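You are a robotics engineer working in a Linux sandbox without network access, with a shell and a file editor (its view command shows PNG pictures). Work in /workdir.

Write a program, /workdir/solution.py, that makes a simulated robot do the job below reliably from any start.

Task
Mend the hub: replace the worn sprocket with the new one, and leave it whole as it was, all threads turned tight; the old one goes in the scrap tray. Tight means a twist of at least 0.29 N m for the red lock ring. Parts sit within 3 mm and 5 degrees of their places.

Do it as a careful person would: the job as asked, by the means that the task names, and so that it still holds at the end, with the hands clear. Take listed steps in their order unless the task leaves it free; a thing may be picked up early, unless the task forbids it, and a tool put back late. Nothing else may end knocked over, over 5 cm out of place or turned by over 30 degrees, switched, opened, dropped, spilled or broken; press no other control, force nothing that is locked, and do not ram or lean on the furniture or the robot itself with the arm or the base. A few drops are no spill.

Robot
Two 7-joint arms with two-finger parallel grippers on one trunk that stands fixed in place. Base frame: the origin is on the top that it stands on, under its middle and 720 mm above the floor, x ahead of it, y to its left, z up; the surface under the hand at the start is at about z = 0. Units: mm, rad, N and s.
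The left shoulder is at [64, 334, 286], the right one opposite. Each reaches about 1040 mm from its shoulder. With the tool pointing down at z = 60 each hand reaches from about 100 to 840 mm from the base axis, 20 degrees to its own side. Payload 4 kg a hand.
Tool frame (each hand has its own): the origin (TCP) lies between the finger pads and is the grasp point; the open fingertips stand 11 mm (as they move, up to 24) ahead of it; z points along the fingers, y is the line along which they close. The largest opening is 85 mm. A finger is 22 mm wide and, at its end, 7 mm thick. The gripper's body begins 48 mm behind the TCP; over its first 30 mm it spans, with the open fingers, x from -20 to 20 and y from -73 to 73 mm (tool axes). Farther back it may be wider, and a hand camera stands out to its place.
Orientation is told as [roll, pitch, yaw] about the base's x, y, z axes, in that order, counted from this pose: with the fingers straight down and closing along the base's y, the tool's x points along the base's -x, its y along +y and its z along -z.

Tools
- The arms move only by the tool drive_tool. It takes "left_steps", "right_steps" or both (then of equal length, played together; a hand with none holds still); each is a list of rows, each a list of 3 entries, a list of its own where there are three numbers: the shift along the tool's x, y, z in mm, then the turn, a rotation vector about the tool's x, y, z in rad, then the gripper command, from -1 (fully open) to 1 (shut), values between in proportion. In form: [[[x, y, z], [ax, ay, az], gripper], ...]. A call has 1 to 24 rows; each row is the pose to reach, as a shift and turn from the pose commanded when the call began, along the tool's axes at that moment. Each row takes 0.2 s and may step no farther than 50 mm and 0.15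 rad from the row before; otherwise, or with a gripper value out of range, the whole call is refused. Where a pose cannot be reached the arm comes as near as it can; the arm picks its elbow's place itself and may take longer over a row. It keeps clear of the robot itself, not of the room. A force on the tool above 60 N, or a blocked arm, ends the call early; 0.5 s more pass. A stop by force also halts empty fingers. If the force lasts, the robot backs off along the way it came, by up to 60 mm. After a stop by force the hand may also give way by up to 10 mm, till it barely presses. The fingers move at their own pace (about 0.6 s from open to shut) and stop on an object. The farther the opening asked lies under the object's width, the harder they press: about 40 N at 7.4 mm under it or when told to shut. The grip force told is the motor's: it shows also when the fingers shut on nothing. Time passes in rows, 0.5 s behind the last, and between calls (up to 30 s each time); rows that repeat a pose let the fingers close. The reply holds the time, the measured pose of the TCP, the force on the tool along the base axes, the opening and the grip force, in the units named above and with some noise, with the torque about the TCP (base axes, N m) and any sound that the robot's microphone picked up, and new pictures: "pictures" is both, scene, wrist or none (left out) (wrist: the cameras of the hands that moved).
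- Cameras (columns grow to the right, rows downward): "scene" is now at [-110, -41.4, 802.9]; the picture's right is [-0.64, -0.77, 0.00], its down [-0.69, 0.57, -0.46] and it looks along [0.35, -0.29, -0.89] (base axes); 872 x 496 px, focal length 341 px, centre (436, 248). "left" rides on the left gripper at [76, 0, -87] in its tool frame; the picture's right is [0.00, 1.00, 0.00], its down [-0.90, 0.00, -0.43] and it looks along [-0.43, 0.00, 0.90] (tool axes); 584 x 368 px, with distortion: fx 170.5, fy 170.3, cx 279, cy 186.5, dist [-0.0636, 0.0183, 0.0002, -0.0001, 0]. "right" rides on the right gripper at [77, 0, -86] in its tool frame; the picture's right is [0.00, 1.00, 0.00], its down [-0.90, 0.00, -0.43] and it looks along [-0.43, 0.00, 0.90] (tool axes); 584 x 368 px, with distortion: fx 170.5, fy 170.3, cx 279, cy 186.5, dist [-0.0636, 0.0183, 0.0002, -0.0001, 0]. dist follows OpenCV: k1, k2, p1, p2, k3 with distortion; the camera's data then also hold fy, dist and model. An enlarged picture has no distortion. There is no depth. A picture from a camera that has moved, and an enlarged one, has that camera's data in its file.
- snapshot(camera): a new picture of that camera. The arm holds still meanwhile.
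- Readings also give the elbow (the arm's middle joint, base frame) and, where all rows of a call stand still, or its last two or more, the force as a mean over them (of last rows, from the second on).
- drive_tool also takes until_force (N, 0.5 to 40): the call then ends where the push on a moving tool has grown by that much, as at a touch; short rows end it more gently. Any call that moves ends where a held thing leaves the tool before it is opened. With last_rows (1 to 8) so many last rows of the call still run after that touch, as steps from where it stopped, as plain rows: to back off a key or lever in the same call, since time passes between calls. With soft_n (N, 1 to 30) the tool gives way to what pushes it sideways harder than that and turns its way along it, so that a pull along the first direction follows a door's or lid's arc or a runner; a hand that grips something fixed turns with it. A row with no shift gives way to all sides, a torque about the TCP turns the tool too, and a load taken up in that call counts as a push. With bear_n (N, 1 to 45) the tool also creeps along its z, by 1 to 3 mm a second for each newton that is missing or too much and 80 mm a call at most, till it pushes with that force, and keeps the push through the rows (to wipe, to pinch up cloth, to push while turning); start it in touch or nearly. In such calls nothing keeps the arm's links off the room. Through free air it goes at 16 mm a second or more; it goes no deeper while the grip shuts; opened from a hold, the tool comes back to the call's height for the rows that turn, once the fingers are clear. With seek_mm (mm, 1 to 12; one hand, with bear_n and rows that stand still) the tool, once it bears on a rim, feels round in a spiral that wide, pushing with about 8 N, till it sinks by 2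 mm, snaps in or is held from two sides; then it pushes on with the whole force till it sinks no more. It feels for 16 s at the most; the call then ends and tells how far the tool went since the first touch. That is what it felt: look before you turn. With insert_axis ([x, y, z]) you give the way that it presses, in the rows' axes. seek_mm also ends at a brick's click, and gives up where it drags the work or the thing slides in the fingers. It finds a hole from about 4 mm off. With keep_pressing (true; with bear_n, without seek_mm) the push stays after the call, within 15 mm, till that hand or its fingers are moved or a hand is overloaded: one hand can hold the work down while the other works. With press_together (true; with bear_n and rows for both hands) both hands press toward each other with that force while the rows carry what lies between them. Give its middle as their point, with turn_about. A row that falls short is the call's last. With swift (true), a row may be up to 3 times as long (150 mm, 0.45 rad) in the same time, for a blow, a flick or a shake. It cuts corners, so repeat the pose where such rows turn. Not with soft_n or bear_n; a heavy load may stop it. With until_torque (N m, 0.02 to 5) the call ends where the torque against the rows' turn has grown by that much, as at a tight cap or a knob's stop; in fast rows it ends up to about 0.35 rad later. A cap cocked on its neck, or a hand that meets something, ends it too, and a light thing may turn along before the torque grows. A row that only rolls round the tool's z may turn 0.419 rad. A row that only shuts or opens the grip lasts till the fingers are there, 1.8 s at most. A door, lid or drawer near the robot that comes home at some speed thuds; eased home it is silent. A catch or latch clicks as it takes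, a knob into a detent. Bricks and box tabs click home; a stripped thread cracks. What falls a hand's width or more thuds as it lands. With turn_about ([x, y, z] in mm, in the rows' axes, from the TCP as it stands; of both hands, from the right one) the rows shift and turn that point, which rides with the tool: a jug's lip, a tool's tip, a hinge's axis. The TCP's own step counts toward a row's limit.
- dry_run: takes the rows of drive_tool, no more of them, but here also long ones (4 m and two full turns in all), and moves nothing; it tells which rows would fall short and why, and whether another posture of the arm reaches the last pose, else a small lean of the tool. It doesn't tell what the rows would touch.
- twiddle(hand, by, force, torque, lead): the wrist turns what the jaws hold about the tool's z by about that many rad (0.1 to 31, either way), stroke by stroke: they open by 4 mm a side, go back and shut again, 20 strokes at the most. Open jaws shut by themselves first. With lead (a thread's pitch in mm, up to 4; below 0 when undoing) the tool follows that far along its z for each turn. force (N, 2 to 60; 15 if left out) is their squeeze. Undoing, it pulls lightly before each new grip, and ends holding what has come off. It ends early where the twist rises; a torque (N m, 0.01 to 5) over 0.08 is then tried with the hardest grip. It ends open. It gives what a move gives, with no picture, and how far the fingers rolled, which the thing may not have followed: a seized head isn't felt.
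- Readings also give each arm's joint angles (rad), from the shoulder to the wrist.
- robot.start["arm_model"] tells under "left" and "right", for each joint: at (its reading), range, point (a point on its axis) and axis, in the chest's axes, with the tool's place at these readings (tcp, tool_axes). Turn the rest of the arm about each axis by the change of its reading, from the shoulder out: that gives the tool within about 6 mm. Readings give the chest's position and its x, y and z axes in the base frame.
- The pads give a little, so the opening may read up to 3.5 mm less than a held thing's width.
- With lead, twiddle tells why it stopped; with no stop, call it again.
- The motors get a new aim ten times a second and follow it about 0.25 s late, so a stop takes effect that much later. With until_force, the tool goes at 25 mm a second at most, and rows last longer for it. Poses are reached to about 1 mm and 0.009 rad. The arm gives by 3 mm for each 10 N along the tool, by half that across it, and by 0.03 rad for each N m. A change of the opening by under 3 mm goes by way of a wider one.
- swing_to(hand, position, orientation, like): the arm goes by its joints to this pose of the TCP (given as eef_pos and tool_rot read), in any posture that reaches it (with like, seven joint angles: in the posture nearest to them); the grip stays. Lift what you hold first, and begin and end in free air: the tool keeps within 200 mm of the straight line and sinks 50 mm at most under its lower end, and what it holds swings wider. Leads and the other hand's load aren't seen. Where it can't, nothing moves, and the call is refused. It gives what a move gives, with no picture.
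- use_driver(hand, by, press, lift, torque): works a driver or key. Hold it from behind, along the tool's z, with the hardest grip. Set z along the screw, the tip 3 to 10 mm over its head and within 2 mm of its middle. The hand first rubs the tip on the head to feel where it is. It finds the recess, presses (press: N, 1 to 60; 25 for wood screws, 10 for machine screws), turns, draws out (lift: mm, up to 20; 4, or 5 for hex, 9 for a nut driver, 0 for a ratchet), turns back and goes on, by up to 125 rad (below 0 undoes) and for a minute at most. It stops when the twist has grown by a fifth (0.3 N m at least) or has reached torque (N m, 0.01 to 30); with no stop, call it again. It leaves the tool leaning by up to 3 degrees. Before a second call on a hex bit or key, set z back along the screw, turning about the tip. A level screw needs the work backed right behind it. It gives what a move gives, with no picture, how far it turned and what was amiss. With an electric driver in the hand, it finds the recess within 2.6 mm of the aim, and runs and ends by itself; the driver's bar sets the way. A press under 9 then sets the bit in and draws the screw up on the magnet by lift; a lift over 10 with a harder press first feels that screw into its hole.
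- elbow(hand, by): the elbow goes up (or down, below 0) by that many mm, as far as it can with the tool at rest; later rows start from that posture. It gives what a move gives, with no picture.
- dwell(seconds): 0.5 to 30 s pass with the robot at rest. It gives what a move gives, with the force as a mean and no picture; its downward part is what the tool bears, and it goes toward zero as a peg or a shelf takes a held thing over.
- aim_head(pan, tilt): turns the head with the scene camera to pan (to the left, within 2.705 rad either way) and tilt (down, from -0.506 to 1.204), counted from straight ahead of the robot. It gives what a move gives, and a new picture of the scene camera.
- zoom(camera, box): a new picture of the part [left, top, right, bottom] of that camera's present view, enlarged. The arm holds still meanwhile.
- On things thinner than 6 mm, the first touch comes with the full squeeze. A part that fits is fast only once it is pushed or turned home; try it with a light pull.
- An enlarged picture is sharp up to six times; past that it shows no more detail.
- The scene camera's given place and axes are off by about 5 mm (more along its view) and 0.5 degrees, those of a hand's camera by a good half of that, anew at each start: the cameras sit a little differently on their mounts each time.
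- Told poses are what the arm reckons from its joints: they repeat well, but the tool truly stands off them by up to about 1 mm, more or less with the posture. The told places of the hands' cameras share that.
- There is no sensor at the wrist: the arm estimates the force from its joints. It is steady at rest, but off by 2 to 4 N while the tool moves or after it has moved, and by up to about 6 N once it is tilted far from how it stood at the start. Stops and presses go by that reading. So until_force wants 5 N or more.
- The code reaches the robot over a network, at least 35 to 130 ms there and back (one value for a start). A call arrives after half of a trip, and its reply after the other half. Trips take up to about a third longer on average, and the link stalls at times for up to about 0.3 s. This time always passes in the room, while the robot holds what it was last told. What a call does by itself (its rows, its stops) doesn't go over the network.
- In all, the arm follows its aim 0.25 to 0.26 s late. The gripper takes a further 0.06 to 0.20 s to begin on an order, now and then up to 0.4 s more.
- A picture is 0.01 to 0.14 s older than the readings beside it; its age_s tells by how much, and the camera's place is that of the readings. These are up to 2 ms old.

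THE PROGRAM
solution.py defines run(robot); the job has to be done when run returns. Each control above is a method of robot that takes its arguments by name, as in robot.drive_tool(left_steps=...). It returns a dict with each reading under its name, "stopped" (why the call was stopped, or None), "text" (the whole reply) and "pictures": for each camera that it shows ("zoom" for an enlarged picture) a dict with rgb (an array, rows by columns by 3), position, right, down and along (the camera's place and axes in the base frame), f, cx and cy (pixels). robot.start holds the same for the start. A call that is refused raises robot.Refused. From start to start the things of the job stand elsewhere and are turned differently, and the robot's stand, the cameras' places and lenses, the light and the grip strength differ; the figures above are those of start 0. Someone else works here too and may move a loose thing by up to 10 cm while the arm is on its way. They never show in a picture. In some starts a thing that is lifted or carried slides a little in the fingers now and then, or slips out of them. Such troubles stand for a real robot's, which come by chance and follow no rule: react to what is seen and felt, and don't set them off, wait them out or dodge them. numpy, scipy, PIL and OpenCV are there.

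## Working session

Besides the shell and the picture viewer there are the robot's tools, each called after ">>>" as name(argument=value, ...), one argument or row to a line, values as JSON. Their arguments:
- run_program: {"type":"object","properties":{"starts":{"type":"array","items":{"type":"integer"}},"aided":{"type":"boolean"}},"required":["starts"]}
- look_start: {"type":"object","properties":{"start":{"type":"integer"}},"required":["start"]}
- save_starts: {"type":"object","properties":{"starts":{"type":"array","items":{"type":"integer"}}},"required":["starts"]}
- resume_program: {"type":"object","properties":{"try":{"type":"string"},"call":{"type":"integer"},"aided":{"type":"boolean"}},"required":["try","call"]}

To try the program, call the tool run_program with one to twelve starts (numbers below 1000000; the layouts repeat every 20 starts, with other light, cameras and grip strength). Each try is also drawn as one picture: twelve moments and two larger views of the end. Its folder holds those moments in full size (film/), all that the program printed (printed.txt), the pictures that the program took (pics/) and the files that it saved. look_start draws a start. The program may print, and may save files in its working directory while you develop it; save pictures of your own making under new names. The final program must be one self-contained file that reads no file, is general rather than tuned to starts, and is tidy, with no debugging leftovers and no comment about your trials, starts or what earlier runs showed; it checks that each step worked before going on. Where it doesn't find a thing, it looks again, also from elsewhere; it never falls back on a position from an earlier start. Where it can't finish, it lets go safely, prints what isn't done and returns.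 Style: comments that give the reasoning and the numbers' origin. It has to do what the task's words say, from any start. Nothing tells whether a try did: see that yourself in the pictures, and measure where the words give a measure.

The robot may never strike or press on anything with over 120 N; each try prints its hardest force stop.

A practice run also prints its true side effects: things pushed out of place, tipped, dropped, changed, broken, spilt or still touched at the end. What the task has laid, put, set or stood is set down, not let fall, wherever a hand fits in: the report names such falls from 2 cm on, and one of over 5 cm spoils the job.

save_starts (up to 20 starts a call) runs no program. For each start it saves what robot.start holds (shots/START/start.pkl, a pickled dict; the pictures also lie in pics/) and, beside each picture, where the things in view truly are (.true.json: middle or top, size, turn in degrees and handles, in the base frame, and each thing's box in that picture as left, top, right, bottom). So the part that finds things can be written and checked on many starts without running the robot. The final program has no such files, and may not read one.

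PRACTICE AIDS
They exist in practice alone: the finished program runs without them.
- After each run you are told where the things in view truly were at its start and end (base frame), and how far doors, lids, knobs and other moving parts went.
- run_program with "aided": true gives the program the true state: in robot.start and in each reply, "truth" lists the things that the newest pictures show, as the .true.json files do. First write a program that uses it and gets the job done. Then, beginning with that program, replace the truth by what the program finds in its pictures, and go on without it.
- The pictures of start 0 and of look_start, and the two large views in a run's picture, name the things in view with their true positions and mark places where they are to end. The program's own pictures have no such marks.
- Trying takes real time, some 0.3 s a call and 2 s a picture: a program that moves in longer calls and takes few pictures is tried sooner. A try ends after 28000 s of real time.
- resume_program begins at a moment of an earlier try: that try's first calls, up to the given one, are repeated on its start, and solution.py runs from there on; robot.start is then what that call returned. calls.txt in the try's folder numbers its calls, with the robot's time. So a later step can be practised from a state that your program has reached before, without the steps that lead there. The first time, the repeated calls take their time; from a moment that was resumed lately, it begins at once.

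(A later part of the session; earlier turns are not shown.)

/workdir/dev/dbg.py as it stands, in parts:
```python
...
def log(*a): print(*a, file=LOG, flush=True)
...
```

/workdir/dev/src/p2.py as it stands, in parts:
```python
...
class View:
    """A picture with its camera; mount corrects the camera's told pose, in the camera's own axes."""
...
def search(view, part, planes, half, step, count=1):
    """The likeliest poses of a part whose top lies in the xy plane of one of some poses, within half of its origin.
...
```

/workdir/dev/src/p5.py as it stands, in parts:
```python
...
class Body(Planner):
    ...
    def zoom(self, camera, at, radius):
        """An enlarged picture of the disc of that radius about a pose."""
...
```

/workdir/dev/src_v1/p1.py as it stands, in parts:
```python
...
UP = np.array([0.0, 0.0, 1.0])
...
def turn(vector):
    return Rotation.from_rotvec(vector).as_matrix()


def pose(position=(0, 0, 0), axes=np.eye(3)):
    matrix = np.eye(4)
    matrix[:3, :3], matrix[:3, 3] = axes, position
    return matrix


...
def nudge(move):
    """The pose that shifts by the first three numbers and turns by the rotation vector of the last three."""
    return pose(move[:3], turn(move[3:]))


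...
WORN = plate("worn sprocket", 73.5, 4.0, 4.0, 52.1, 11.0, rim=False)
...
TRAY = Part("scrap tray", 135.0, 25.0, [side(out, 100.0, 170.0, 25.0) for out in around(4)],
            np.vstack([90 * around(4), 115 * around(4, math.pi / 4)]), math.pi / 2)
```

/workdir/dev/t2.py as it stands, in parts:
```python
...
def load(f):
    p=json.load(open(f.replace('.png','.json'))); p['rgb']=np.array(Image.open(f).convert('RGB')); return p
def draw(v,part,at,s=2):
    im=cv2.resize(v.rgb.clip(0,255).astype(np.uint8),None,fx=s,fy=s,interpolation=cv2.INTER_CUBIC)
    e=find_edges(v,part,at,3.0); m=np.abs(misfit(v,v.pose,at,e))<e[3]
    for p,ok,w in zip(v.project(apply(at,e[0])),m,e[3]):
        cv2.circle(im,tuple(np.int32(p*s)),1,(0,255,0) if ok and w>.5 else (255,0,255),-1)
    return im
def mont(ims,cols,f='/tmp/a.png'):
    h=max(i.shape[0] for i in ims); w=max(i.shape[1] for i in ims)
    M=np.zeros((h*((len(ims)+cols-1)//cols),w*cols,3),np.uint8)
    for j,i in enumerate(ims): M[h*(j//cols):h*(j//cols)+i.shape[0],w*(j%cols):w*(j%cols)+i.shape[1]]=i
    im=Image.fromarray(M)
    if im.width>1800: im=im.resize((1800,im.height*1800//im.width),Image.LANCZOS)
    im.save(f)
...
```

```bash
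cd /workdir/runs; sed -n 1,100p 014_start65/log.txt | grep -v "^   #" | cut -c1-200; sed -n 315,358p 014_start65/log.txt | cut -c1-260
```

```text
STEP find the parts
  fit chain guard [284.2 344.2  75.6] yaw 45.3 tilt [0.3 0.2] share 0.74 rival 0.38
measure scene chain guard [286.8 346.1  71. ] yaw 45.3 tilt [0. 0.] ERR [-3.2 -0.9 -0.5] yaw 0.3 true tilt 0
  fit new sprocket [367.6 545.5  25.3] yaw 23.9 tilt [0.3 0.2] share 0.96 rival 0.00
measure scene new sprocket [369.1 546.9  23. ] yaw 23.9 tilt [0. 0.] ERR [-4.9 -0.1  0. ] yaw -0.1 true tilt 0
  fit scrap tray [146.7 161.4  25. ] yaw 45.4 tilt [0. 0.] share 0.61 rival 0.00
measure scene scrap tray [146.7 161.4  25. ] yaw 45.4 tilt [0. 0.] 
travel [241.06 299.91 460.  ] 2 [ 1.43  0.66  0.    1.47 -2.62 -0.65  2.66]
  fit chain guard [293.6 348.3  67. ] yaw 45.2 tilt [-0.4  0. ] share 0.75 rival 0.48
measure right chain guard [292.4 348.1  71. ] yaw 45.2 tilt [0. 0.] ERR [ 2.4  1.1 -0.5] yaw 0.2 true tilt 0
  fit chain guard [293.6 348.4  66.9] yaw 45.2 tilt [-0.3  0. ] share 0.76 rival 0.42
  fit chain guard [293.6 345.7  66. ] yaw 45.1 tilt [-0.3  0.4] share 0.65 rival 0.36
  fit chain guard [291.7 347.2  65.6] yaw 45.3 tilt [0.1 0.2] share 0.71 rival 0.33
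calibrate right [ 0.07  2.31 -4.6  -0.32 -0.17  0.21] [291.  345.1  71. ] yaw 45.0 tilt [0. 0.] ERR [ 1.  -1.9 -0.5] yaw -0.0 true tilt 0
STEP bring the lock ring to the bench
travel [290.43 343.51 159.97] 2 [ 1.24  1.32  0.    0.    0.    1.82 -1.5 ]
  fit chain guard [291.2 345.7  71.4] yaw 45.0 tilt [-0.1  0.2] share 0.61 rival 0.34
measure right chain guard [291.  345.8  71. ] yaw 45.0 tilt [0. 0.] ERR [ 1.  -1.2 -0.5] yaw -0.0 true tilt 0
width lock ring 56.2
width lock ring 55.0
width lock ring 56.2
width lock ring 55.4
width lock ring 55.4
width lock ring 56.2
way bench [224.2 -80.9  16. ] yaw -140.0 tilt [0. 0.] 2.4828053705692135
  fit lock ring [290.4 345.7 114.4] yaw -0.1 tilt [-0.3 -0.3] share 0.51 rival 0.00
load lock ring [290.4 345.7 114.4] yaw -0.1 tilt [-0.3 -0.3] slid [ 0.29  0.82 -0.74  0.32 -0.32 -0.  ] ERR [ 1.4 -0.3 -0.6] yaw 0.0 true tilt 0
  fit lock ring [225.4 -81.2  56.8] yaw -139.9 tilt [-0.4 -0.3] share 0.51 rival 0.00
load lock ring [225.4 -81.2  56.8] yaw -139.9 tilt [-0.4 -0.3] slid [-1.02  1.32  0.16 -0.16  0.34 -0.  ] ERR [ 0.5 -1.2 -0.2] yaw 0.0 true tilt 0
down [224.  -81.5  15.9] yaw -139.8 tilt [-0.1  0.2] over goal -0.1
  fit lock ring [224.4 -81.5  15.3] yaw -140.0 tilt [0.7 0.5] share 0.65 rival 0.00
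measure right lock ring [224.3 -81.2  16. ] yaw -140.0 tilt [0. 0.] ERR [ 1.3 -1.2  0. ] yaw 0.0 true tilt 0
STEP bring the chain guard to the bench
take chain guard left [311.3 366.1  84.9] yaw -135.0 tilt [-20.3 -20.2] -0.5 1
travel [ 234.11 -137.14  480.04] 2 [ 0.8  -0.1  -0.03  1.4  -0.    1.84  2.31]
down [288.9 345.8  71.6] yaw 45.0 tilt [-0.1 -0.1] over goal 0.6
   #192 357.1 drive 2 l [309.2, 365.5, 86.2] [0.002, 0.525, 0.782] F [1.0, 1.4, 0.1] Tz 0.23 w 83.1 0.0   
   #193 358.5 drive 4 l [309.5, 366.2, 104.0] [0.002, 0.523, 0.782] F [1.8, 1.3, -1.4] Tz -0.15 w 83.1 0.1   
   #194 359.4 drive 2 l [309.3, 365.7, 149.4] [0.0, 0.522, 0.782] F [1.7, 0.9, -1.2] Tz -0.16 w 83.1 0.1   
   #195 zoom left
  fit chain guard [289.2 346.1  71.4] yaw 44.9 tilt [ 0.  -0.3] share 0.77 rival 0.48
measure left chain guard [289.2 346.1  71. ] yaw 44.9 tilt [0. 0.] ERR [-0.8  0.1 -0.5] yaw -0.1 true tilt 0
STEP screw the lock ring on tight
take lock ring left [224.3 -81.2  25. ] yaw 160.0 tilt [0. 0.] -1.0 1
travel [224.3  -81.19 360.  ] 2 [ 0.56  0.67 -1.    1.75  0.63  1.09  1.72]
   #196 362.0 drive 6 l [309.4, 366.0, 360.7] [0.0, 0.52, 0.782] F [1.2, 2.6, -0.8] Tz 0.17 w 83.1 0.1   
   #197 365.0 swing 0 l [365.5, 169.9, 350.0] [0.079, 0.249, 0.216] F [0.2, -1.1, -0.4] Tz -0.03 w 83.1 0.1 [-0.22  0.4  -0.94  1.43  0.17  1.69  2.22]  
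TRAVEL FAILED
travel [224.3  -81.19 360.  ] 2 [ 0.56  0.67 -1.    1.75  0.63  1.09  1.72]
   #198 365.9 drive 1 l [365.2, 170.1, 360.1] [0.077, 0.249, 0.216] F [-0.3, 0.3, 0.6] Tz -0.07 w 83.1 0.0   
TRAVEL FAILED
travel [224.3  -81.19 360.  ] 3 [ 0.56  0.67 -1.    1.75  0.63  1.09  1.72]
   #199 381.1 swing 0 l [286.3, 448.6, 478.9] [0.005, 0.0, -0.002] F [0.8, 0.9, 0.4] Tz 0.07 w 83.1 0.1 [ 0.1  -0.15  0.47  1.43  0.07  1.84 -2.76]  
   #200 388.6 swing 0 l [388.4, 188.6, 417.5] [-0.199, -0.005, 2.962] F [-0.2, -1.9, 0.3] Tz -0.01 w 83.1 0.1 [ 0.4   0.16 -0.2   1.35  0.22  1.72 -0.4 ]  
TRAVEL FAILED
TROUBLE the left hand has no clear way
   #201 389.7 drive 2 l [388.4, 188.8, 417.7] [-0.199, -0.005, 2.964] F [-0.7, -2.5, 0.3] Tz -0.01 w 83.1 0.0   
   #202 390.4 drive 1 l [388.4, 188.8, 417.7] [-0.199, -0.005, 2.964] F [-0.7, -2.5, 0.0] Tz 0.0 w 83.1 0.2   
travel [285.53 448.91 479.23] 2 [ 0.16 -0.14  0.52  1.41  0.07  1.85 -2.77]
   #203 398.0 swing 0 l [285.2, 448.6, 478.8] [0.004, -0.003, -0.003] F [0.8, -1.2, -2.0] Tz 0.07 w 83.1 0.1 [ 0.07 -0.15  0.44  1.43  0.07  1.84 -2.75]  
   #204 398.8 drive 1 l [285.7, 449.8, 479.7] [-0.003, 0.0, 0.005] F [0.9, -1.6, -1.6] Tz -0.05 w 83.1 0.1   
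   #205 snapshot scene
   #206 zoom scene
  fit lock ring [226.5 -85.4  15.4] yaw 0.0 tilt [-0.9  0.2] share 0.74 rival 0.00
measure scene lock ring [226.3 -85.3  16. ] yaw 0.0 tilt [0. 0.] ERR [ 3.3 -5.3  0. ] yaw 0.0 true tilt 0
take lock ring left [226.3 -85.3  25. ] yaw 180.0 tilt [0. 0.] -1.0 1
travel [226.26 -85.3  460.  ] 2 [ 0.57  0.68 -1.    1.73  0.64  1.09  1.37]
TRAVEL FAILED
travel [226.26 -85.3  460.  ] 3 [ 0.57  0.68 -1.    1.73  0.64  1.09  1.37]
   #207 400.7 swing 0 l [285.7, 449.7, 479.7] [-0.005, 0.0, 0.005] F [1.0, -1.7, -1.7] Tz -0.1 w 83.1 0.1 [ 0.07 -0.14  0.45  1.42  0.06  1.85 -2.75]  
   #208 407.8 swing 0 l [381.2, 175.3, 472.9] [-0.202, 0.051, 3.098] F [-0.5, -1.2, 0.5] Tz -0.16 w 83.1 0.0 [ 0.45  0.17 -0.21  1.17  0.24  1.88 -0.56]  
TRAVEL FAILED
travel [226.26 -85.3  460.  ] 3 [ 0.57  0.68 -1.    1.73  0.64  1.09  1.37]
   #209 415.0 swing 0 l [285.8, 448.8, 479.6] [0.002, -0.005, -0.002] F [1.3, -1.1, -0.5] Tz 0.02 w 83.1 0.1 [ 0.11 -0.15  0.47  1.43  0.07  1.84 -2.76]  
   #210 422.1 swing 0 l [381.5, 175.7, 472.7] [-0.199, 0.051, 3.1] F [-0.3, -1.4, -0.8] Tz -0.09 w 83.1 0.0 [ 0.45  0.17 -0.21  1.17  0.24  1.88 -0.56]  
TRAVEL FAILED
TROUBLE the left hand has no clear way
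   #211 423.1 drive 2 l [381.5, 175.8, 472.8] [-0.199, 0.051, 3.1] F [-0.1, -1.5, -1.1] Tz -0.07 w 83.1 0.2   
   #212 423.9 drive 1 l [381.5, 175.8, 472.8] [-0.199, 0.051, 3.1] F [0.1, -1.5, -0.8] Tz -0.07 w 83.1 0.2   
```

```bash
cd /workdir/runs; ls 014_start65; grep -n "swing_to" 014_start65/calls.txt | tail -12 | cut -c1-330
```

```text
calls.txt
film
film.png
log.txt
pics
printed.txt
solution.py
240:240 521.3 s swing_to
243:243 530.2 s swing_to
247:247 533.0 s swing_to
248:248 540.1 s swing_to
249:249 547.2 s swing_to
250:250 554.3 s swing_to
253:253 563.2 s swing_to
257:257 566.1 s swing_to
258:258 573.2 s swing_to
259:259 580.4 s swing_to
260:260 587.4 s swing_to
263:263 596.4 s swing_to
```

View /workdir/runs/014_start65/film.png

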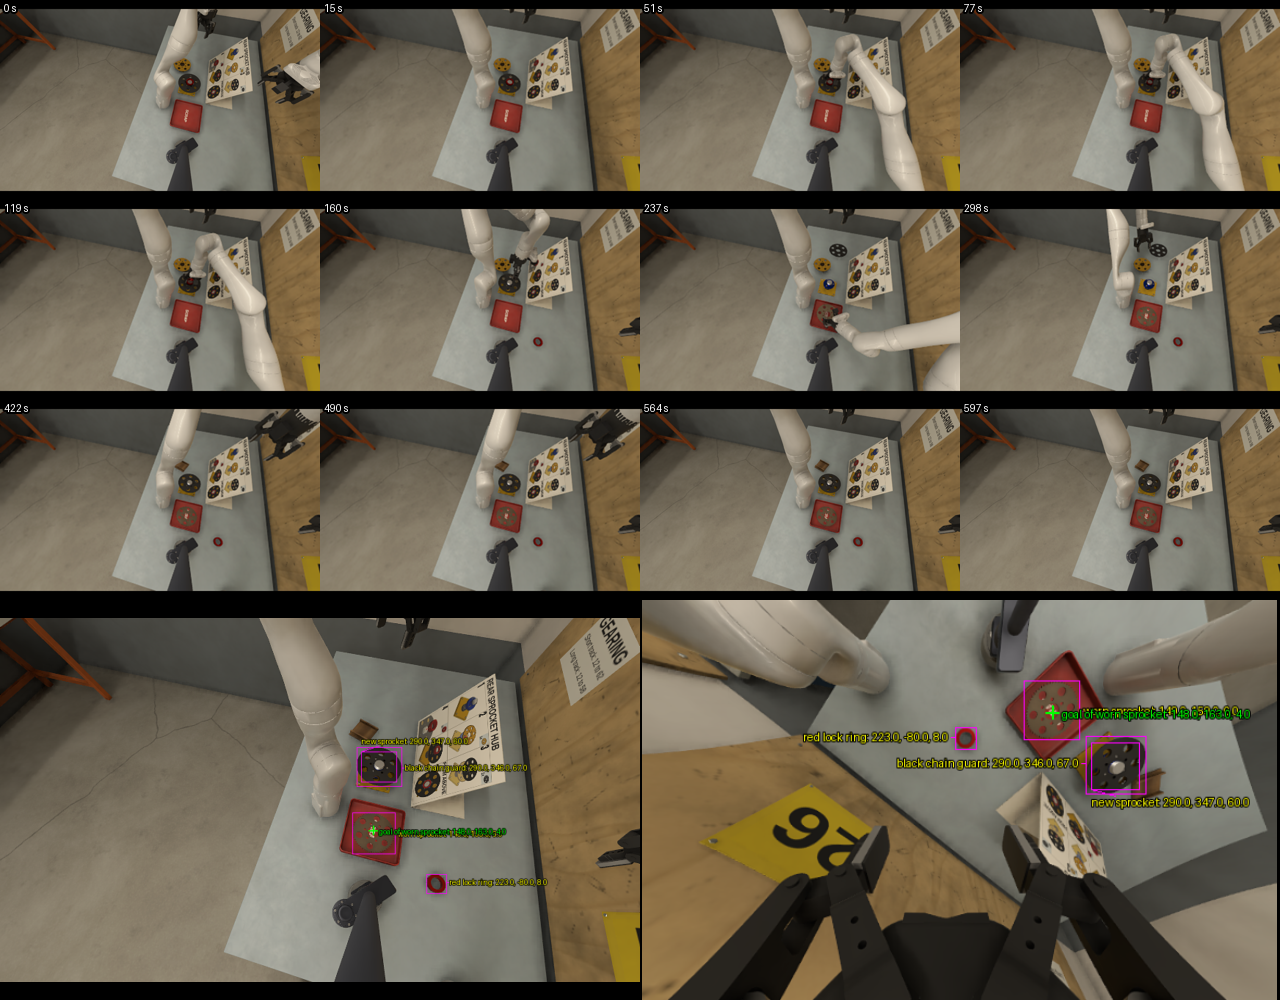

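```bash
cd /workdir/runs; grep -n -B14 -A12 "TROUBLE" 014_start63/log.txt | cut -c1-230; echo ======; grep -n -B22 -A22 "TROUBLE" 014_start76/log.txt | cut -c1-200
```

```text
167-  fit worn sprocket [ 243.1 -181.3    9.8] yaw 40.5 tilt [ 1.8 -0.8] share 0.91 rival 0.37
168-measure right worn sprocket [ 243.  -181.3    8. ] yaw 40.5 tilt [0. 0.] ERR [-1.   0.7  0. ] yaw -0.5 true tilt 0
169-STEP bring the new sprocket to the hub
170-take new sprocket right [327.  173.5  37.9] yaw -62.7 tilt [ 13.1 -25.5] 0.5 1
171-travel [327.   173.51 260.  ] 2 [ 1.43  1.08  0.5   0.75 -0.02  1.7  -2.2 ]
172-   #106 172.6 drive 5 r [267.7, -191.4, 260.4] [0.007, 0.557, -0.339] F [-0.5, 1.0, -0.3] Tz 0.01 w 79.5 0.0   
173-   #107 180.1 swing 0 r [401.5, -57.4, 248.6] [-0.183, -0.386, -2.309] F [0.0, 0.9, 0.3] Tz -0.09 w 79.5 0.0 [ 0.6   0.66 -0.01  1.19 -0.09  1.7   0.2 ]  
174-TRAVEL FAILED
175-travel [327.   173.51 260.  ] 2 [ 1.43  1.08  0.5   0.75 -0.02  1.7  -2.2 ]
176-   #108 181.0 drive 1 r [401.6, -57.4, 260.8] [-0.183, -0.386, -2.311] F [-0.6, 1.2, 1.1] Tz -0.02 w 79.5 0.2   
177-TRAVEL FAILED
178-travel [327.   173.51 260.  ] 3 [ 1.43  1.08  0.5   0.75 -0.02  1.7  -2.2 ]
179-   #109 188.8 swing 0 r [270.7, -172.6, 480.8] [0.002, 0.004, -0.002] F [0.3, 2.2, -1.4] Tz -0.03 w 79.5 0.0 [ 0.41 -0.09 -0.19  1.38 -0.02  1.85  2.53]  
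180-TRAVEL FAILED
181:TROUBLE the right hand has no clear way
182-   #110 189.9 drive 2 r [270.8, -172.6, 480.7] [0.002, 0.004, -0.002] F [0.1, 2.2, -1.3] Tz -0.04 w 79.5 0.0   
183-   #111 190.7 drive 1 r [270.8, -172.5, 480.7] [0.002, 0.004, -0.002] F [0.4, 2.4, -1.3] Tz -0.09 w 79.5 0.0   
184-travel [ 270.58 -172.58  480.31] 2 [ 0.37 -0.1  -0.23  1.39 -0.02  1.84  2.54]
185-   #112 191.5 swing 0 r [270.8, -172.5, 480.7] [0.002, 0.004, -0.002] F [0.4, 2.4, -1.1] Tz -0.1 w 79.5 0.2 [ 0.41 -0.09 -0.19  1.38 -0.02  1.85  2.53]  
186-   #113 192.3 drive 1 r [270.3, -172.6, 480.2] [0.0, -0.006, -0.002] F [0.1, 2.4, -0.5] Tz 0.12 w 79.5 0.0   
187-   #114 snapshot scene
188-   #115 zoom scene
189-  fit new sprocket [340.6 149.6  21.1] yaw 57.3 tilt [0.1 0.3] share 0.93 rival 0.00
190-measure scene new sprocket [350.5 152.9   4. ] yaw 57.3 tilt [0. 0.] ERR [  9.5   3.9 -19. ] yaw 0.3 true tilt 0
191-take new sprocket right [338.  177.3  18.9] yaw -62.7 tilt [ 13.1 -25.5] 0.5 1
192-travel [337.99 177.26 160.  ] 2 [ 1.4   1.1   0.5   0.7  -0.02  1.72 -2.18]
193-   #116 208.1 swing 0 r [337.5, 177.2, 160.4] [0.002, 0.518, 2.049] F [-0.1, -0.8, 2.8] Tz 0.22 w 79.5 0.1 [ 1.4   1.08  0.48  0.72 -0.    1.72 -2.18]  
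======
207-   #130 254.2 drive 2 l [572.7, 90.0, 140.1] [0.0, 0.55, -3.135] F [1.4, -0.3, -0.6] Tz -0.3 w 79.6 0.1   
208-   #131 zoom left
209-  fit new sprocket [599.6  89.4  63.2] yaw 60.4 tilt [ 0.7 -1.2] share 0.80 rival 0.00
210-measure left new sprocket [599.6  89.4  62. ] yaw 60.4 tilt [0. 0.] ERR [-0.4 -0.6  0. ] yaw 0.4 true tilt 0
211-STEP bring the chain guard to the hub
212-take chain guard left [831.2 265.6  22.9] yaw -60.0 tilt [ 14.3 -24.8] 0.0 1
213-travel [831.16 265.65 160.  ] 3 [-0.1   1.15  0.    0.51 -0.5   1.28  1.24]
214-   #132 255.2 drive 1 l [573.4, 89.8, 159.6] [0.0, 0.55, -3.135] F [-0.1, -0.2, -0.3] Tz -0.18 w 79.6 0.0   
215-   #133 268.1 swing 0 l [307.1, 234.4, 480.2] [-0.002, -0.002, 0.003] F [1.0, -1.5, -0.2] Tz 0.04 w 79.6 0.0 [-0.19 -0.09 -0.48  1.38 -0.04  1.84  2.85]  
216-   #134 273.5 swing 0 l [830.8, 265.6, 160.1] [-0.003, 0.525, 2.093] F [-0.4, -2.6, -0.4] Tz 0.1 w 79.6 0.0 [-0.11  1.15 -0.02  0.52 -0.48  1.27  1.24]  
217-   #135 274.3 drive 1 l [830.8, 265.5, 159.6] [-0.002, 0.524, 2.092] F [-0.7, -1.8, -0.2] Tz 0.09 w 79.6 0.0   
218-   #136 275.4 drive 2 l [831.8, 266.3, 159.2] [0.009, 0.524, 2.098] F [-0.4, -0.5, -0.3] Tz 0.01 w 83.6 0.0   
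219-   #137 zoom left
220-  fit chain guard [845.1 241.6   9.1] yaw 0.0 tilt [ 0.4 -0.4] share 0.89 rival 0.40
221-measure left chain guard [845.1 241.6   9. ] yaw 0.0 tilt [0. 0.] ERR [ 0.1  0.6 -0.5] yaw 0.0 true tilt 0
222-   #138 277.3 drive 4 l [830.6, 266.6, 53.3] [0.004, 0.522, 2.094] F [-0.6, -1.1, -2.1] Tz -0.13 w 83.6 0.1   
223-   #139 zoom left
224-  fit chain guard [862.2 255.6   7.8] yaw 0.4 tilt [-3.9  4.4] share 0.22 rival 0.24
225-   #140 snapshot left
226-   #141 zoom left
227-  fit chain guard [890.8 207.2   8.8] yaw 0.0 tilt [ 0.3 -0.3] share 0.90 rival 0.53
228-measure left chain guard [890.7 207.3   9. ] yaw 0.0 tilt [0. 0.] ERR [-0.3  0.3 -0.5] yaw 0.0 true tilt 0
229:TROUBLE the chain guard has been moved
230-   #142 285.2 drive 2 l [830.6, 266.6, 53.3] [0.004, 0.522, 2.094] F [-2.3, -0.5, -1.4] Tz -0.02 w 83.6 0.0   
231-   #143 290.1 drive 11 l [830.9, 266.6, 160.0] [0.002, 0.522, 2.094] F [-0.8, 0.3, -0.4] Tz -0.17 w 83.6 0.0 [-0.11  1.15 -0.04  0.51 -0.45  1.28  1.23]  
232-   #144 290.9 drive 1 l [830.5, 266.7, 159.6] [0.004, 0.522, 2.094] F [-0.3, -0.4, 0.1] Tz -0.12 w 83.6 0.0   
233-   #145 zoom left
234-  fit chain guard [890.5 207.6   8.5] yaw 0.0 tilt [ 0.3 -0.3] share 0.87 rival 0.49
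235-measure left chain guard [890.4 207.6   9. ] yaw 0.0 tilt [0. 0.] ERR [-0.6  0.6 -0.5] yaw 0.0 true tilt 0
236-take chain guard left [861.6 207.6  22.9] yaw 0.0 tilt [28.6  0. ] -0.5 1
237-travel [861.63 207.62 160.  ] 3 [ 0.02  1.04 -0.5   0.83  0.69  0.87 -0.51]
238-   #146 296.7 swing 0 l [307.7, 234.3, 480.7] [0.002, -0.001, 0.002] F [-0.2, -1.1, -0.6] Tz -0.08 w 83.6 0.1 [-0.26 -0.09 -0.54  1.37 -0.04  1.85  2.86]  
239-   #147 307.1 swing 0 l [861.7, 207.5, 159.5] [-0.002, 0.522, 3.136] F [0.0, 0.0, -3.1] Tz 0.15 w 83.6 0.1 [ 0.04  1.05 -0.45  0.82  0.64  0.86 -0.48]  
240-   #148 307.9 drive 1 l [861.8, 207.2, 160.5] [-0.002, 0.522, -3.138] F [0.9, 0.3, -2.6] Tz 0.15 w 83.6 0.0   
241-   #149 308.9 drive 2 l [861.8, 207.3, 160.4] [-0.002, 0.522, -3.138] F [1.2, 0.2, -2.5] Tz 0.17 w 83.6 0.1   
242-   #150 zoom left
243-  fit chain guard [890.3 207.8   9.2] yaw 0.1 tilt [ 0.3 -0.1] share 0.88 rival 0.44
244-measure left chain guard [890.3 207.8   9. ] yaw 0.1 tilt [0. 0.] ERR [-0.7  0.8 -0.5] yaw 0.1 true tilt 0
245-   #151 310.5 drive 4 l [861.5, 207.3, 53.2] [-0.002, 0.524, -3.138] F [0.0, -0.5, -1.1] Tz 0.05 w 83.6 0.1   
246-   #152 zoom left
247-  fit chain guard [890.8 207.4   9.6] yaw 0.0 tilt [ 0.3 -0.1] share 0.77 rival 0.51
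248-measure left chain guard [890.8 207.4   9. ] yaw 0.0 tilt [0. 0.] ERR [-0.2  0.4 -0.5] yaw 0.0 true tilt 0
249-   #153 311.8 drive 2 l [862.5, 207.2, 31.0] [-0.002, 0.524, -3.138] F [-0.5, 0.8, -2.5] Tz -0.05 w 83.6 0.1   
250-   #154 313.0 drive 3 l [862.5, 207.1, 23.3] [-0.002, 0.522, -3.138] F [0.7, 0.0, -1.7] Tz 0.12 w 83.6 0.2   
251-   #155 314.9 drive 2 l [862.4, 207.1, 24.1] [0.003, 0.527, -3.136] F [1.2, 0.8, -0.5] Tz -0.13 w 72.0 27.6   
```

```bash
cd /workdir/runs; for s in 60 62 66 67 72; do echo "== $s"; awk '/STEP bring the worn/{f=1} f' 014_start$s/log.txt | grep -v "^   #.*\(drive\|swing\)" | cut -c1-190 | head -34; done
```

```text
== 60
STEP bring the worn sprocket to the tray
take worn sprocket left [ 283.2 -113.9   76.9] yaw 150.0 tilt [-24.8  14.3] -0.5 1
travel [ 283.22 -113.88  260.  ] 2 [ 0.77  0.97 -0.5   1.    0.11  1.68  2.49]
   #108 zoom left
  fit worn sprocket [ 259.3 -100.5   63.5] yaw 30.1 tilt [-2.1 -0.8] share 0.90 rival 0.33
measure left worn sprocket [ 259.3 -100.4   62. ] yaw 30.1 tilt [0. 0.] ERR [-0.7 -0.4  0. ] yaw 0.1 true tilt 0
   #110 zoom left
  fit worn sprocket [ 259.2 -100.4   62.4] yaw 30.1 tilt [-0.  0.] share 0.80 rival 0.37
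measure left worn sprocket [ 259.2 -100.4   62. ] yaw 30.1 tilt [0. 0.] ERR [-0.8 -0.4  0. ] yaw 0.1 true tilt 0
width worn sprocket 67.9
way tray [ 274.6 -338.5    8. ] yaw 100.0 tilt [0. 0.] 0.1889876093565302
   #116 zoom left
  fit worn sprocket [ 259.5 -101.2   99.4] yaw 30.0 tilt [-5.7  3.2] share 0.78 rival 0.31
load worn sprocket [ 259.5 -101.2   99.4] yaw 30.0 tilt [-5.7  3.2] slid [ 0.13 -0.39 -2.28 -5.56 -3.2  -0.27] ERR [-0.3 -0.3  0.4] yaw -0.0 true tilt 6
   #118 zoom left
  fit worn sprocket [ 272.8 -338.1   43. ] yaw 99.7 tilt [-4.3 -3.5] share 0.67 rival 0.39
load worn sprocket [ 272.8 -338.1   43. ] yaw 99.7 tilt [-4.3 -3.5] slid [ 0.3   0.8  -1.18 -4.79 -2.45 -0.1 ] ERR [-1.1 -0.   2. ] yaw -0.3 true tilt 4
   #119 zoom left
  fit scrap tray [ 271.1 -330.6   25. ] yaw 1.5 tilt [0. 0.] share 0.19 rival 0.00
   #120 snapshot left
   #121 zoom left
  fit scrap tray [ 291.5 -328.3   25. ] yaw -0.3 tilt [0. 0.] share 0.00 rival 0.00
   #122 zoom left
  fit scrap tray [ 159.7 -469.8   25. ] yaw 53.7 tilt [0. 0.] share 0.00 rival 0.00
TROUBLE the scrap tray is not in sight
way bench [392.  329.7   4. ] yaw 100.0 tilt [0. 0.] 1.1255826688983113
   #125 zoom left
  fit worn sprocket [ 272.1 -338.    45.5] yaw 99.4 tilt [1.4 0.5] share 0.65 rival 0.37
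load worn sprocket [ 272.1 -338.    45.5] yaw 99.4 tilt [1.4 0.5] slid [-0.13 -0.38  2.01  1.4   0.51  0.02] ERR [ 0.  -0.   3.5] yaw -0.6 true tilt 2
   #128 zoom left
  fit worn sprocket [393.2 329.8  41.1] yaw 99.9 tilt [0.1 0. ] share 0.72 rival 0.31
load worn sprocket [393.2 329.8  41.1] yaw 99.9 tilt [0.1 0. ] slid [ 0.11 -0.5  -3.51 -0.11 -0.04  0.1 ] ERR [-0.8 -0.2  0.1] yaw -0.1 true tilt 0
down [393.  329.    4.4] yaw 99.9 tilt [0.1 0. ] over goal 0.4
travel [265.78 170.95 480.54] 2 [ 0.6  -0.1  -0.04  1.4  -0.01  1.84  2.49]
== 62
STEP bring the worn sprocket to the tray
take worn sprocket left [ 233.  -163.4   76.9] yaw 149.8 tilt [-24.8  14.4] 0.0 1
travel [ 232.96 -163.41  160.  ] 3 [ 1.08  0.98  0.    0.9  -0.27  1.72  2.61]
   #91 zoom left
  fit worn sprocket [ 208.7 -150.1   63. ] yaw 29.8 tilt [-1.7 -0.2] share 0.88 rival 0.32
measure left worn sprocket [ 208.6 -150.    62. ] yaw 29.8 tilt [0. 0.] ERR [-1.4 -0.   0. ] yaw -0.2 true tilt 0
   #93 zoom left
  fit worn sprocket [ 208.8 -150.    61.9] yaw 29.7 tilt [-0.1  0.3] share 0.83 rival 0.31
measure left worn sprocket [ 208.8 -150.    62. ] yaw 29.7 tilt [0. 0.] ERR [-1.2  0.   0. ] yaw -0.3 true tilt 0
width worn sprocket 67.9
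way tray [ 239.  -385.9    8. ] yaw 100.0 tilt [0. 0.] 0.2268829004447161
   #99 zoom left
  fit worn sprocket [ 209.2 -149.8  102.7] yaw 29.9 tilt [-1.1  0.7] share 0.79 rival 0.32
load worn sprocket [ 209.2 -149.8  102.7] yaw 29.9 tilt [-1.1  0.7] slid [-0.25  0.25 -0.38 -1.07 -0.5  -0.01] ERR [-1.8  0.1 -0.3] yaw -0.1 true tilt 1
   #101 zoom left
  fit worn sprocket [ 238.7 -384.8   47.2] yaw 99.8 tilt [-2.6  0.8] share 0.71 rival 0.33
load worn sprocket [ 238.7 -384.8   47.2] yaw 99.8 tilt [-2.6  0.8] slid [ 1.29  0.57  2.52 -2.48  0.87 -0.  ] ERR [-1.2 -0.8  2.2] yaw -0.2 true tilt 0
   #102 zoom left
  fit scrap tray [ 239.2 -385.4   25. ] yaw -1.6 tilt [0. 0.] share 0.19 rival 0.00
   #103 snapshot left
   #104 zoom left
  fit scrap tray [ 241.8 -378.    25. ] yaw -0.5 tilt [0. 0.] share 0.00 rival 0.00
   #105 zoom left
  fit scrap tray [ 363.3 -519.5   25. ] yaw 30.8 tilt [0. 0.] share 0.00 rival 0.00
   #106 zoom left
  fit scrap tray [ 108.8 -263.7   25. ] yaw 45.2 tilt [0. 0.] share 0.00 rival 0.00
TROUBLE the scrap tray is not in sight
way bench [293.8 282.9   4. ] yaw 120.0 tilt [0. 0.] 1.7434156579946254
   #109 zoom left
  fit worn sprocket [ 238.9 -384.8   44.1] yaw 99.8 tilt [0.1 0.1] share 0.72 rival 0.35
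load worn sprocket [ 238.9 -384.8   44.1] yaw 99.8 tilt [0.1 0.1] slid [ 0.23 -0.19 -0.53 -0.03  0.18  0.07] ERR [-1.1  0.2  2.1] yaw -0.2 true tilt 3
   #112 zoom left
  fit worn sprocket [293.9 282.9  41.2] yaw 119.8 tilt [2.6 0.3] share 0.71 rival 0.31
load worn sprocket [293.9 282.9  41.2] yaw 119.8 tilt [2.6 0.3] slid [ 0.26 -0.05 -2.18  2.27 -1.17 -0.04] ERR [-1.2 -0.1  0.2] yaw -0.2 true tilt 3
== 66
STEP bring the worn sprocket to the tray
take worn sprocket left [584.8 118.4  76.9] yaw 59.6 tilt [14.5 24.7] 0.0 1
travel [584.78 118.45 160.  ] 2 [ 0.66  0.77  0.    1.33  0.57  1.18 -1.96]
   #89 zoom left
  fit worn sprocket [598.2 142.4  63.2] yaw -0.3 tilt [0.3 0.7] share 0.91 rival 0.38
measure left worn sprocket [598.3 142.4  62. ] yaw -0.3 tilt [0. 0.] ERR [-1.7  2.4  0. ] yaw -0.3 true tilt 0
   #91 zoom left
  fit worn sprocket [599.2 142.4  63. ] yaw -0.3 tilt [0.5 0.1] share 0.80 rival 0.36
measure left worn sprocket [599.2 142.4  62. ] yaw -0.3 tilt [0. 0.] ERR [-0.8  2.4  0. ] yaw -0.3 true tilt 0
width worn sprocket 68.0
way tray [366.6 112.7   8. ] yaw 0.0 tilt [0. 0.] 0.0007626034707843398
   #97 zoom left
  fit worn sprocket [598.9 142.7 102.8] yaw -0.9 tilt [0.4 0.2] share 0.82 rival 0.30
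load worn sprocket [598.9 142.7 102.8] yaw -0.9 tilt [0.4 0.2] slid [-0.03  0.36  1.27 -0.01  0.29 -0.39] ERR [-1.1  2.7  0.8] yaw 0.1 true tilt 0
   #99 zoom left
  fit worn sprocket [366.5 112.2  46.1] yaw 0.0 tilt [1.3 1.7] share 0.71 rival 0.28
load worn sprocket [366.5 112.2  46.1] yaw 0.0 tilt [1.3 1.7] slid [-0.   -0.12  1.32 -1.6   1.08 -0.02] ERR [-0.6  3.2  3.1] yaw 0.0 true tilt 0
   #100 zoom left
  fit scrap tray [368.3 111.7  25. ] yaw -0.2 tilt [0. 0.] share 0.50 rival 0.00
measure left scrap tray [368.3 111.7  25. ] yaw -0.2 tilt [0. 0.] ERR [-1.7  1.7 -0.5] yaw -0.2 true tilt 0
down [367.9 111.3  12. ] yaw 0.0 tilt [ 0.5 -0.1] over goal 4.0
way tray [368.3 111.7   8. ] yaw 0.0 tilt [0. 0.] 0.008732224209819221
   #105 zoom left
  fit worn sprocket [367.7 111.7  42.5] yaw -0.0 tilt [1.  1.7] share 0.70 rival 0.33
load worn sprocket [367.7 111.7  42.5] yaw -0.0 tilt [1.  1.7] slid [ 0.19  0.11 -1.11 -1.7   0.9   0.04] ERR [-0.4  2.6  2.5] yaw -0.0 true tilt 0
   #107 zoom left
  fit worn sprocket [368.1 112.   43.8] yaw 0.0 tilt [-0.2  0.3] share 0.70 rival 0.34
load worn sprocket [368.1 112.   43.8] yaw 0.0 tilt [-0.2  0.3] slid [-0.07 -0.03 -0.06 -0.05  0.07 -0.05] ERR [0.1 2.  2.8] yaw 0.0 true tilt 2
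   #108 zoom left
  fit scrap tray [368.4 111.4  25. ] yaw -0.2 tilt [0. 0.] share 0.50 rival 0.00
measure left scrap tray [368.4 111.4  25. ] yaw -0.2 tilt [0. 0.] ERR [-1.6  1.4 -0.5] yaw -0.2 true tilt 0
down [368.7 111.4  11.9] yaw -0.1 tilt [0.1 0.1] over goal 3.9
way tray [368.4 111.4   8. ] yaw 0.0 tilt [0. 0.] 0.023328339642409022
   #113 zoom left
== 67
STEP bring the worn sprocket to the tray
take worn sprocket left [514.4 113.3  76.9] yaw -120.7 tilt [-14.6 -24.6] -0.5 1
travel [514.39 113.31 160.  ] 2 [-0.12  0.77 -0.5   1.44 -0.18  1.15  1.92]
   #90 zoom left
  fit worn sprocket [500.5  90.   63.2] yaw -0.9 tilt [-1.4  1.9] share 0.89 rival 0.38
measure left worn sprocket [500.5  90.   62. ] yaw -0.9 tilt [0. 0.] ERR [ 0.5 -0.   0. ] yaw -0.9 true tilt 0
   #92 zoom left
  fit worn sprocket [500.4  89.9  62. ] yaw -1.0 tilt [-0.3 -0. ] share 0.78 rival 0.38
measure left worn sprocket [500.4  89.9  62. ] yaw -1.0 tilt [0. 0.] ERR [ 0.4 -0.1  0. ] yaw -1.0 true tilt 0
width worn sprocket 68.0
way tray [266.2  58.2   8. ] yaw -60.0 tilt [0. 0.] 0.1879654809123883
   #98 zoom left
  fit worn sprocket [501.2  90.8 101.5] yaw -1.3 tilt [-0.6 -0.6] share 0.80 rival 0.28
load worn sprocket [501.2  90.8 101.5] yaw -1.3 tilt [-0.6 -0.6] slid [ 0.15  0.49 -0.26  0.47 -0.41 -0.36] ERR [ 0.2 -0.2 -0.5] yaw -0.3 true tilt 1
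   #100 zoom left
  fit worn sprocket [265.8  59.   45.3] yaw -60.1 tilt [-1.6  1.8] share 0.75 rival 0.30
load worn sprocket [265.8  59.   45.3] yaw -60.1 tilt [-1.6  1.8] slid [-0.49  0.11  2.1   0.42 -2.26 -0.13] ERR [-0.2 -0.1  2.3] yaw -0.1 true tilt 0
   #101 zoom left
  fit scrap tray [272.9  61.5  25. ] yaw -1.0 tilt [0. 0.] share 0.45 rival 0.00
measure left scrap tray [272.9  61.5  25. ] yaw -1.0 tilt [0. 0.] ERR [ 2.9  1.5 -0.5] yaw -1.0 true tilt 0
down [273.1  61.2  13.4] yaw -60.1 tilt [ 0. -0.] over goal 5.4
way tray [272.9  61.5   8. ] yaw -60.0 tilt [0. 0.] 0.02069933963039759
   #106 zoom left
  fit worn sprocket [273.2  61.6  43.6] yaw -60.0 tilt [-0.9 -0. ] share 0.75 rival 0.35
load worn sprocket [273.2  61.6  43.6] yaw -60.0 tilt [-0.9 -0. ] slid [-0.05 -0.09 -0.44  0.75 -0.44  0.07] ERR [0.2 0.6 2.6] yaw -1.0 true tilt 2
   #108 zoom left
  fit worn sprocket [274.1  61.9  43.8] yaw -60.0 tilt [-0.5  0.1] share 0.73 rival 0.37
load worn sprocket [274.1  61.9  43.8] yaw -60.0 tilt [-0.5  0.1] slid [ 0.02  0.35  0.22  0.01 -0.05  0.05] ERR [ 0.1 -0.1  2.8] yaw -1.0 true tilt 2
   #109 zoom left
  fit scrap tray [273.1  61.6  25. ] yaw -1.0 tilt [0. 0.] share 0.44 rival 0.00
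measure left scrap tray [273.1  61.6  25. ] yaw -1.0 tilt [0. 0.] ERR [ 3.1  1.6 -0.5] yaw -1.0 true tilt 0
down [273.4  61.8  13.1] yaw -59.8 tilt [-0.2  0.5] over goal 5.1
way tray [273.1  61.6   8. ] yaw -60.0 tilt [0. 0.] 0.037711317989421136
   #114 zoom left
== 72
STEP bring the worn sprocket to the tray
take worn sprocket left [ 209.9 -121.7   76.9] yaw -90.1 tilt [ -0.  -28.6] 0.5 1
travel [ 209.88 -121.72  260.  ] 2 [ 1.49  0.39  0.5   2.15 -1.24  0.45  1.61]
   #90 zoom left
  fit worn sprocket [ 209.9 -148.9   63. ] yaw 29.9 tilt [-1.9 -0.2] share 0.88 rival 0.35
measure left worn sprocket [ 209.9 -148.9   62. ] yaw 29.9 tilt [0. 0.] ERR [-0.1  1.1  0. ] yaw -0.1 true tilt 0
   #92 zoom left
  fit worn sprocket [ 209.8 -149.2   62.1] yaw 29.8 tilt [-0.1 -0.2] share 0.79 rival 0.32
measure left worn sprocket [ 209.8 -149.2   62. ] yaw 29.8 tilt [0. 0.] ERR [-0.2  0.8  0. ] yaw -0.2 true tilt 0
width worn sprocket 68.0
way tray [ 238.6 -375.8    8. ] yaw 40.0 tilt [0. 0.] 0.6091142512582675
   #98 zoom left
  fit worn sprocket [ 208.1 -149.1  100.1] yaw 29.9 tilt [-0.2 -3.2] share 0.80 rival 0.31
load worn sprocket [ 208.1 -149.1  100.1] yaw 29.9 tilt [-0.2 -3.2] slid [-0.5   0.83 -1.95  2.67 -1.76  0.19] ERR [-0.9  1.1  0.1] yaw -0.1 true tilt 3
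   #100 zoom left
  fit worn sprocket [ 238.8 -376.6   47.6] yaw 39.9 tilt [-1.4 -1.3] share 0.72 rival 0.31
load worn sprocket [ 238.8 -376.6   47.6] yaw 39.9 tilt [-1.4 -1.3] slid [ 0.39 -0.47  3.13  0.22 -2.31 -0.01] ERR [-0.2  0.4  2.6] yaw -0.1 true tilt 1
   #101 zoom left
  fit scrap tray [ 237.9 -376.4   25. ] yaw -0.5 tilt [0. 0.] share 0.48 rival 0.00
measure left scrap tray [ 237.9 -376.4   25. ] yaw -0.5 tilt [0. 0.] ERR [-2.1  3.6 -0.5] yaw -0.5 true tilt 0
down [ 238.1 -377.3   13.5] yaw 40.6 tilt [-0.7  0.3] over goal 5.5
way tray [ 237.9 -376.4    8. ] yaw 40.0 tilt [0. 0.] 0.6145245682765789
   #106 zoom left
  fit worn sprocket [ 238.3 -377.5   42.2] yaw 40.0 tilt [ 0.9 -1.5] share 0.71 rival 0.32
load worn sprocket [ 238.3 -377.5   42.2] yaw 40.0 tilt [ 0.9 -1.5] slid [-0.46 -0.03 -0.81  1.43 -0.87 -0.12] ERR [0.3 0.6 2.2] yaw 0.0 true tilt 3
   #108 zoom left
  fit worn sprocket [ 238.1 -376.1   42.6] yaw 39.8 tilt [ 0.8 -0.2] share 0.71 rival 0.33
load worn sprocket [ 238.1 -376.1   42.6] yaw 39.8 tilt [ 0.8 -0.2] slid [ 0.03 -0.05 -0.16  0.1  -0.09  0.11] ERR [0.1 0.9 2.6] yaw -0.2 true tilt 3
   #109 zoom left
  fit scrap tray [ 238.  -376.6   25. ] yaw -0.6 tilt [0. 0.] share 0.48 rival 0.00
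measure left scrap tray [ 238.  -376.6   25. ] yaw -0.6 tilt [0. 0.] ERR [-2.   3.4 -0.5] yaw -0.6 true tilt 0
down [ 238.  -376.6   13.9] yaw 39.8 tilt [ 0.3 -0.3] over goal 5.9
way tray [ 238.  -376.6    8. ] yaw 40.0 tilt [0. 0.] 0.6798528870421621
   #114 zoom left
```

```bash
cd /workdir/dev; cat t2.py; cat t1.py; ls ../runs/014_start66/pics | sed -n 1,60p | tr '\n' ' '
```

```text
from t1 import *
from PIL import Image
def load(f):
    p=json.load(open(f.replace('.png','.json'))); p['rgb']=np.array(Image.open(f).convert('RGB')); return p
def draw(v,part,at,s=2):
    im=cv2.resize(v.rgb.clip(0,255).astype(np.uint8),None,fx=s,fy=s,interpolation=cv2.INTER_CUBIC)
    e=find_edges(v,part,at,3.0); m=np.abs(misfit(v,v.pose,at,e))<e[3]
    for p,ok,w in zip(v.project(apply(at,e[0])),m,e[3]):
        cv2.circle(im,tuple(np.int32(p*s)),1,(0,255,0) if ok and w>.5 else (255,0,255),-1)
    return im
def mont(ims,cols,f='/tmp/a.png'):
    h=max(i.shape[0] for i in ims); w=max(i.shape[1] for i in ims)
    M=np.zeros((h*((len(ims)+cols-1)//cols),w*cols,3),np.uint8)
    for j,i in enumerate(ims): M[h*(j//cols):h*(j//cols)+i.shape[0],w*(j%cols):w*(j%cols)+i.shape[1]]=i
    im=Image.fromarray(M)
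    if im.width>1800: im=im.resize((1800,im.height*1800//im.width),Image.LANCZOS)
    im.save(f)
def desc(b): return '%s yaw %.1f tilt %s'%(b[:3,3],math.degrees(wrap(yaw_of(b),SIXTH)),np.degrees(b[:2,2]))
SEQ=[(GUARD,71),(GUARD,71),(GUARD,71),(GUARD,71),(GUARD,71),(GUARD,116),(GUARD,9),(WORN,62),(WORN,62),(WORN,115),(WORN,8),(AXLE,82),(AXLE,82),(NEW,23),(NEW,23),(NEW,115),(NEW,93),(NEW,62),(GUARD,9),(GUARD,9),(GUARD,116),(GUARD,103),(GUARD,71),(RING,16),(RING,16),(RING,118)]
if __name__=='__main__':
  import sys
  for st in sys.argv[1:]:
    fs=sorted(glob.glob(f'../runs/009_start{st}/pics/*zoom.png')); ims=[]
    for f,(part,z) in zip(fs,SEQ):
        v=View(load(f)); c=v.pose[:3,3]; ray=v.pose[:3,:3]@np.r_[(v.size/2-v.centre)/v.focal,1]; m=c+ray*(z-c[2])/ray[2]
        t0=time.time(); a=search(v,part,m,60,z,1.25)[0]; b,q=fit(v,part,a,ALL if part is not AXLE else SLIDE,4)
        print(f[-12:-9],part.name[:5],a[:2,3].round(),desc(b),'q %.2f'%q,v.colour(part,b).round(),'%.2f'%(time.time()-t0)); ims.append(draw(v,part,b,1))
    mont([ims[i] for i in (0,3,5,7,9,12,13,16,17,18,23,25)],3)
import pickle,glob,time,json,os
exec(''.join(open(f).read() for f in sorted(glob.glob('src/p*.py')))+open('dbg.py').read().replace('log.txt','/dev/stdout'))
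np.set_printoptions(precision=2,suppress=True,linewidth=180)
def S(i): return pickle.load(open(glob.glob(f'../runs/01[01]_start{i}/survey.pkl')[0],'rb'))
000_left.json 000_left.png 000_right.json 000_right.png 000_scene.json 000_scene.png 002_scene.json 002_scene.png 003_zoom.json 003_zoom.png 004_scene.json 004_scene.png 005_zoom.json 005_zoom.png 006_scene.json 006_scene.png 007_zoom.json 007_zoom.png 011_zoom.json 011_zoom.png 012_zoom.json 012_zoom.png 014_zoom.json 014_zoom.png 017_zoom.json 017_zoom.png 025_zoom.json 025_zoom.png 070_zoom.json 070_zoom.png 073_zoom.json 073_zoom.png 080_zoom.json 080_zoom.png 086_zoom.json 086_zoom.png 088_zoom.json 088_zoom.png 095_zoom.json 095_zoom.png 098_zoom.json 098_zoom.png 105_zoom.json 105_zoom.png 110_zoom.json 110_zoom.png 112_zoom.json 112_zoom.png 119_zoom.json 119_zoom.png 121_zoom.json 121_zoom.png 122_zoom.json 122_zoom.png 128_zoom.json 128_zoom.png 130_zoom.json 130_zoom.png 131_zoom.json 131_zoom.png 
```

```bash
cd /workdir/dev; cat > t16.py <<'E'
from t2 import *
import re,sys
def zooms(run):
    """(file, following log lines) for each zoom of a run"""
    fs=sorted(glob.glob(f'../runs/{run}/pics/*zoom.png')); L=open(f'../runs/{run}/log.txt').read().split('\n'); out=[]
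    idx=[i for i,l in enumerate(L) if re.match(r'   #\d+ zoom',l)]
    for f,i in zip(fs,idx):
        j=i+1
        while j<len(L) and not L[j].startswith('   #'): j+=1
        out.append((f,L[i].split()[-1],L[i+1:j]))
    return out
def parse(l):
    m=re.search(r'\[([^\]]*)\] yaw (\S+) tilt \[([^\]]*)\]',l); p=np.array(m[1].split(),float); t=np.radians(np.array(m[3].split(),float))
    return pose(p,turn([-t[1],t[0],0])@turn(math.radians(float(m[2]))*UP))
def mounts(run):
    M={}
    for l in open(f'../runs/{run}/log.txt'):
        if l.startswith('calibrate'):
            M[l.split()[1]]=nudge(np.array(re.search(r'\[([^\]]*)\]',l)[1].split(),float)/[1,1,1,57,57,57])
    return M
if __name__=='__main__':
    ims=[]
    for run in sys.argv[1:]:
        M=mounts(run); Z=zooms(run)
        k=[i for i,z in enumerate(Z) if z[2] and 'fit scrap' in z[2][0] and z[1]!='scene'][0]
        for (f,cam,ls),part in zip(Z[k-1:k+1],(WORN,TRAY)):
            v=View(load(f),M[cam]); ims.append(draw(v,part,parse(ls[0]),1))
    mont(ims,2)
E
python3 t16.py 014_start66 014_start60 014_start62
```

```text
(no output)
```

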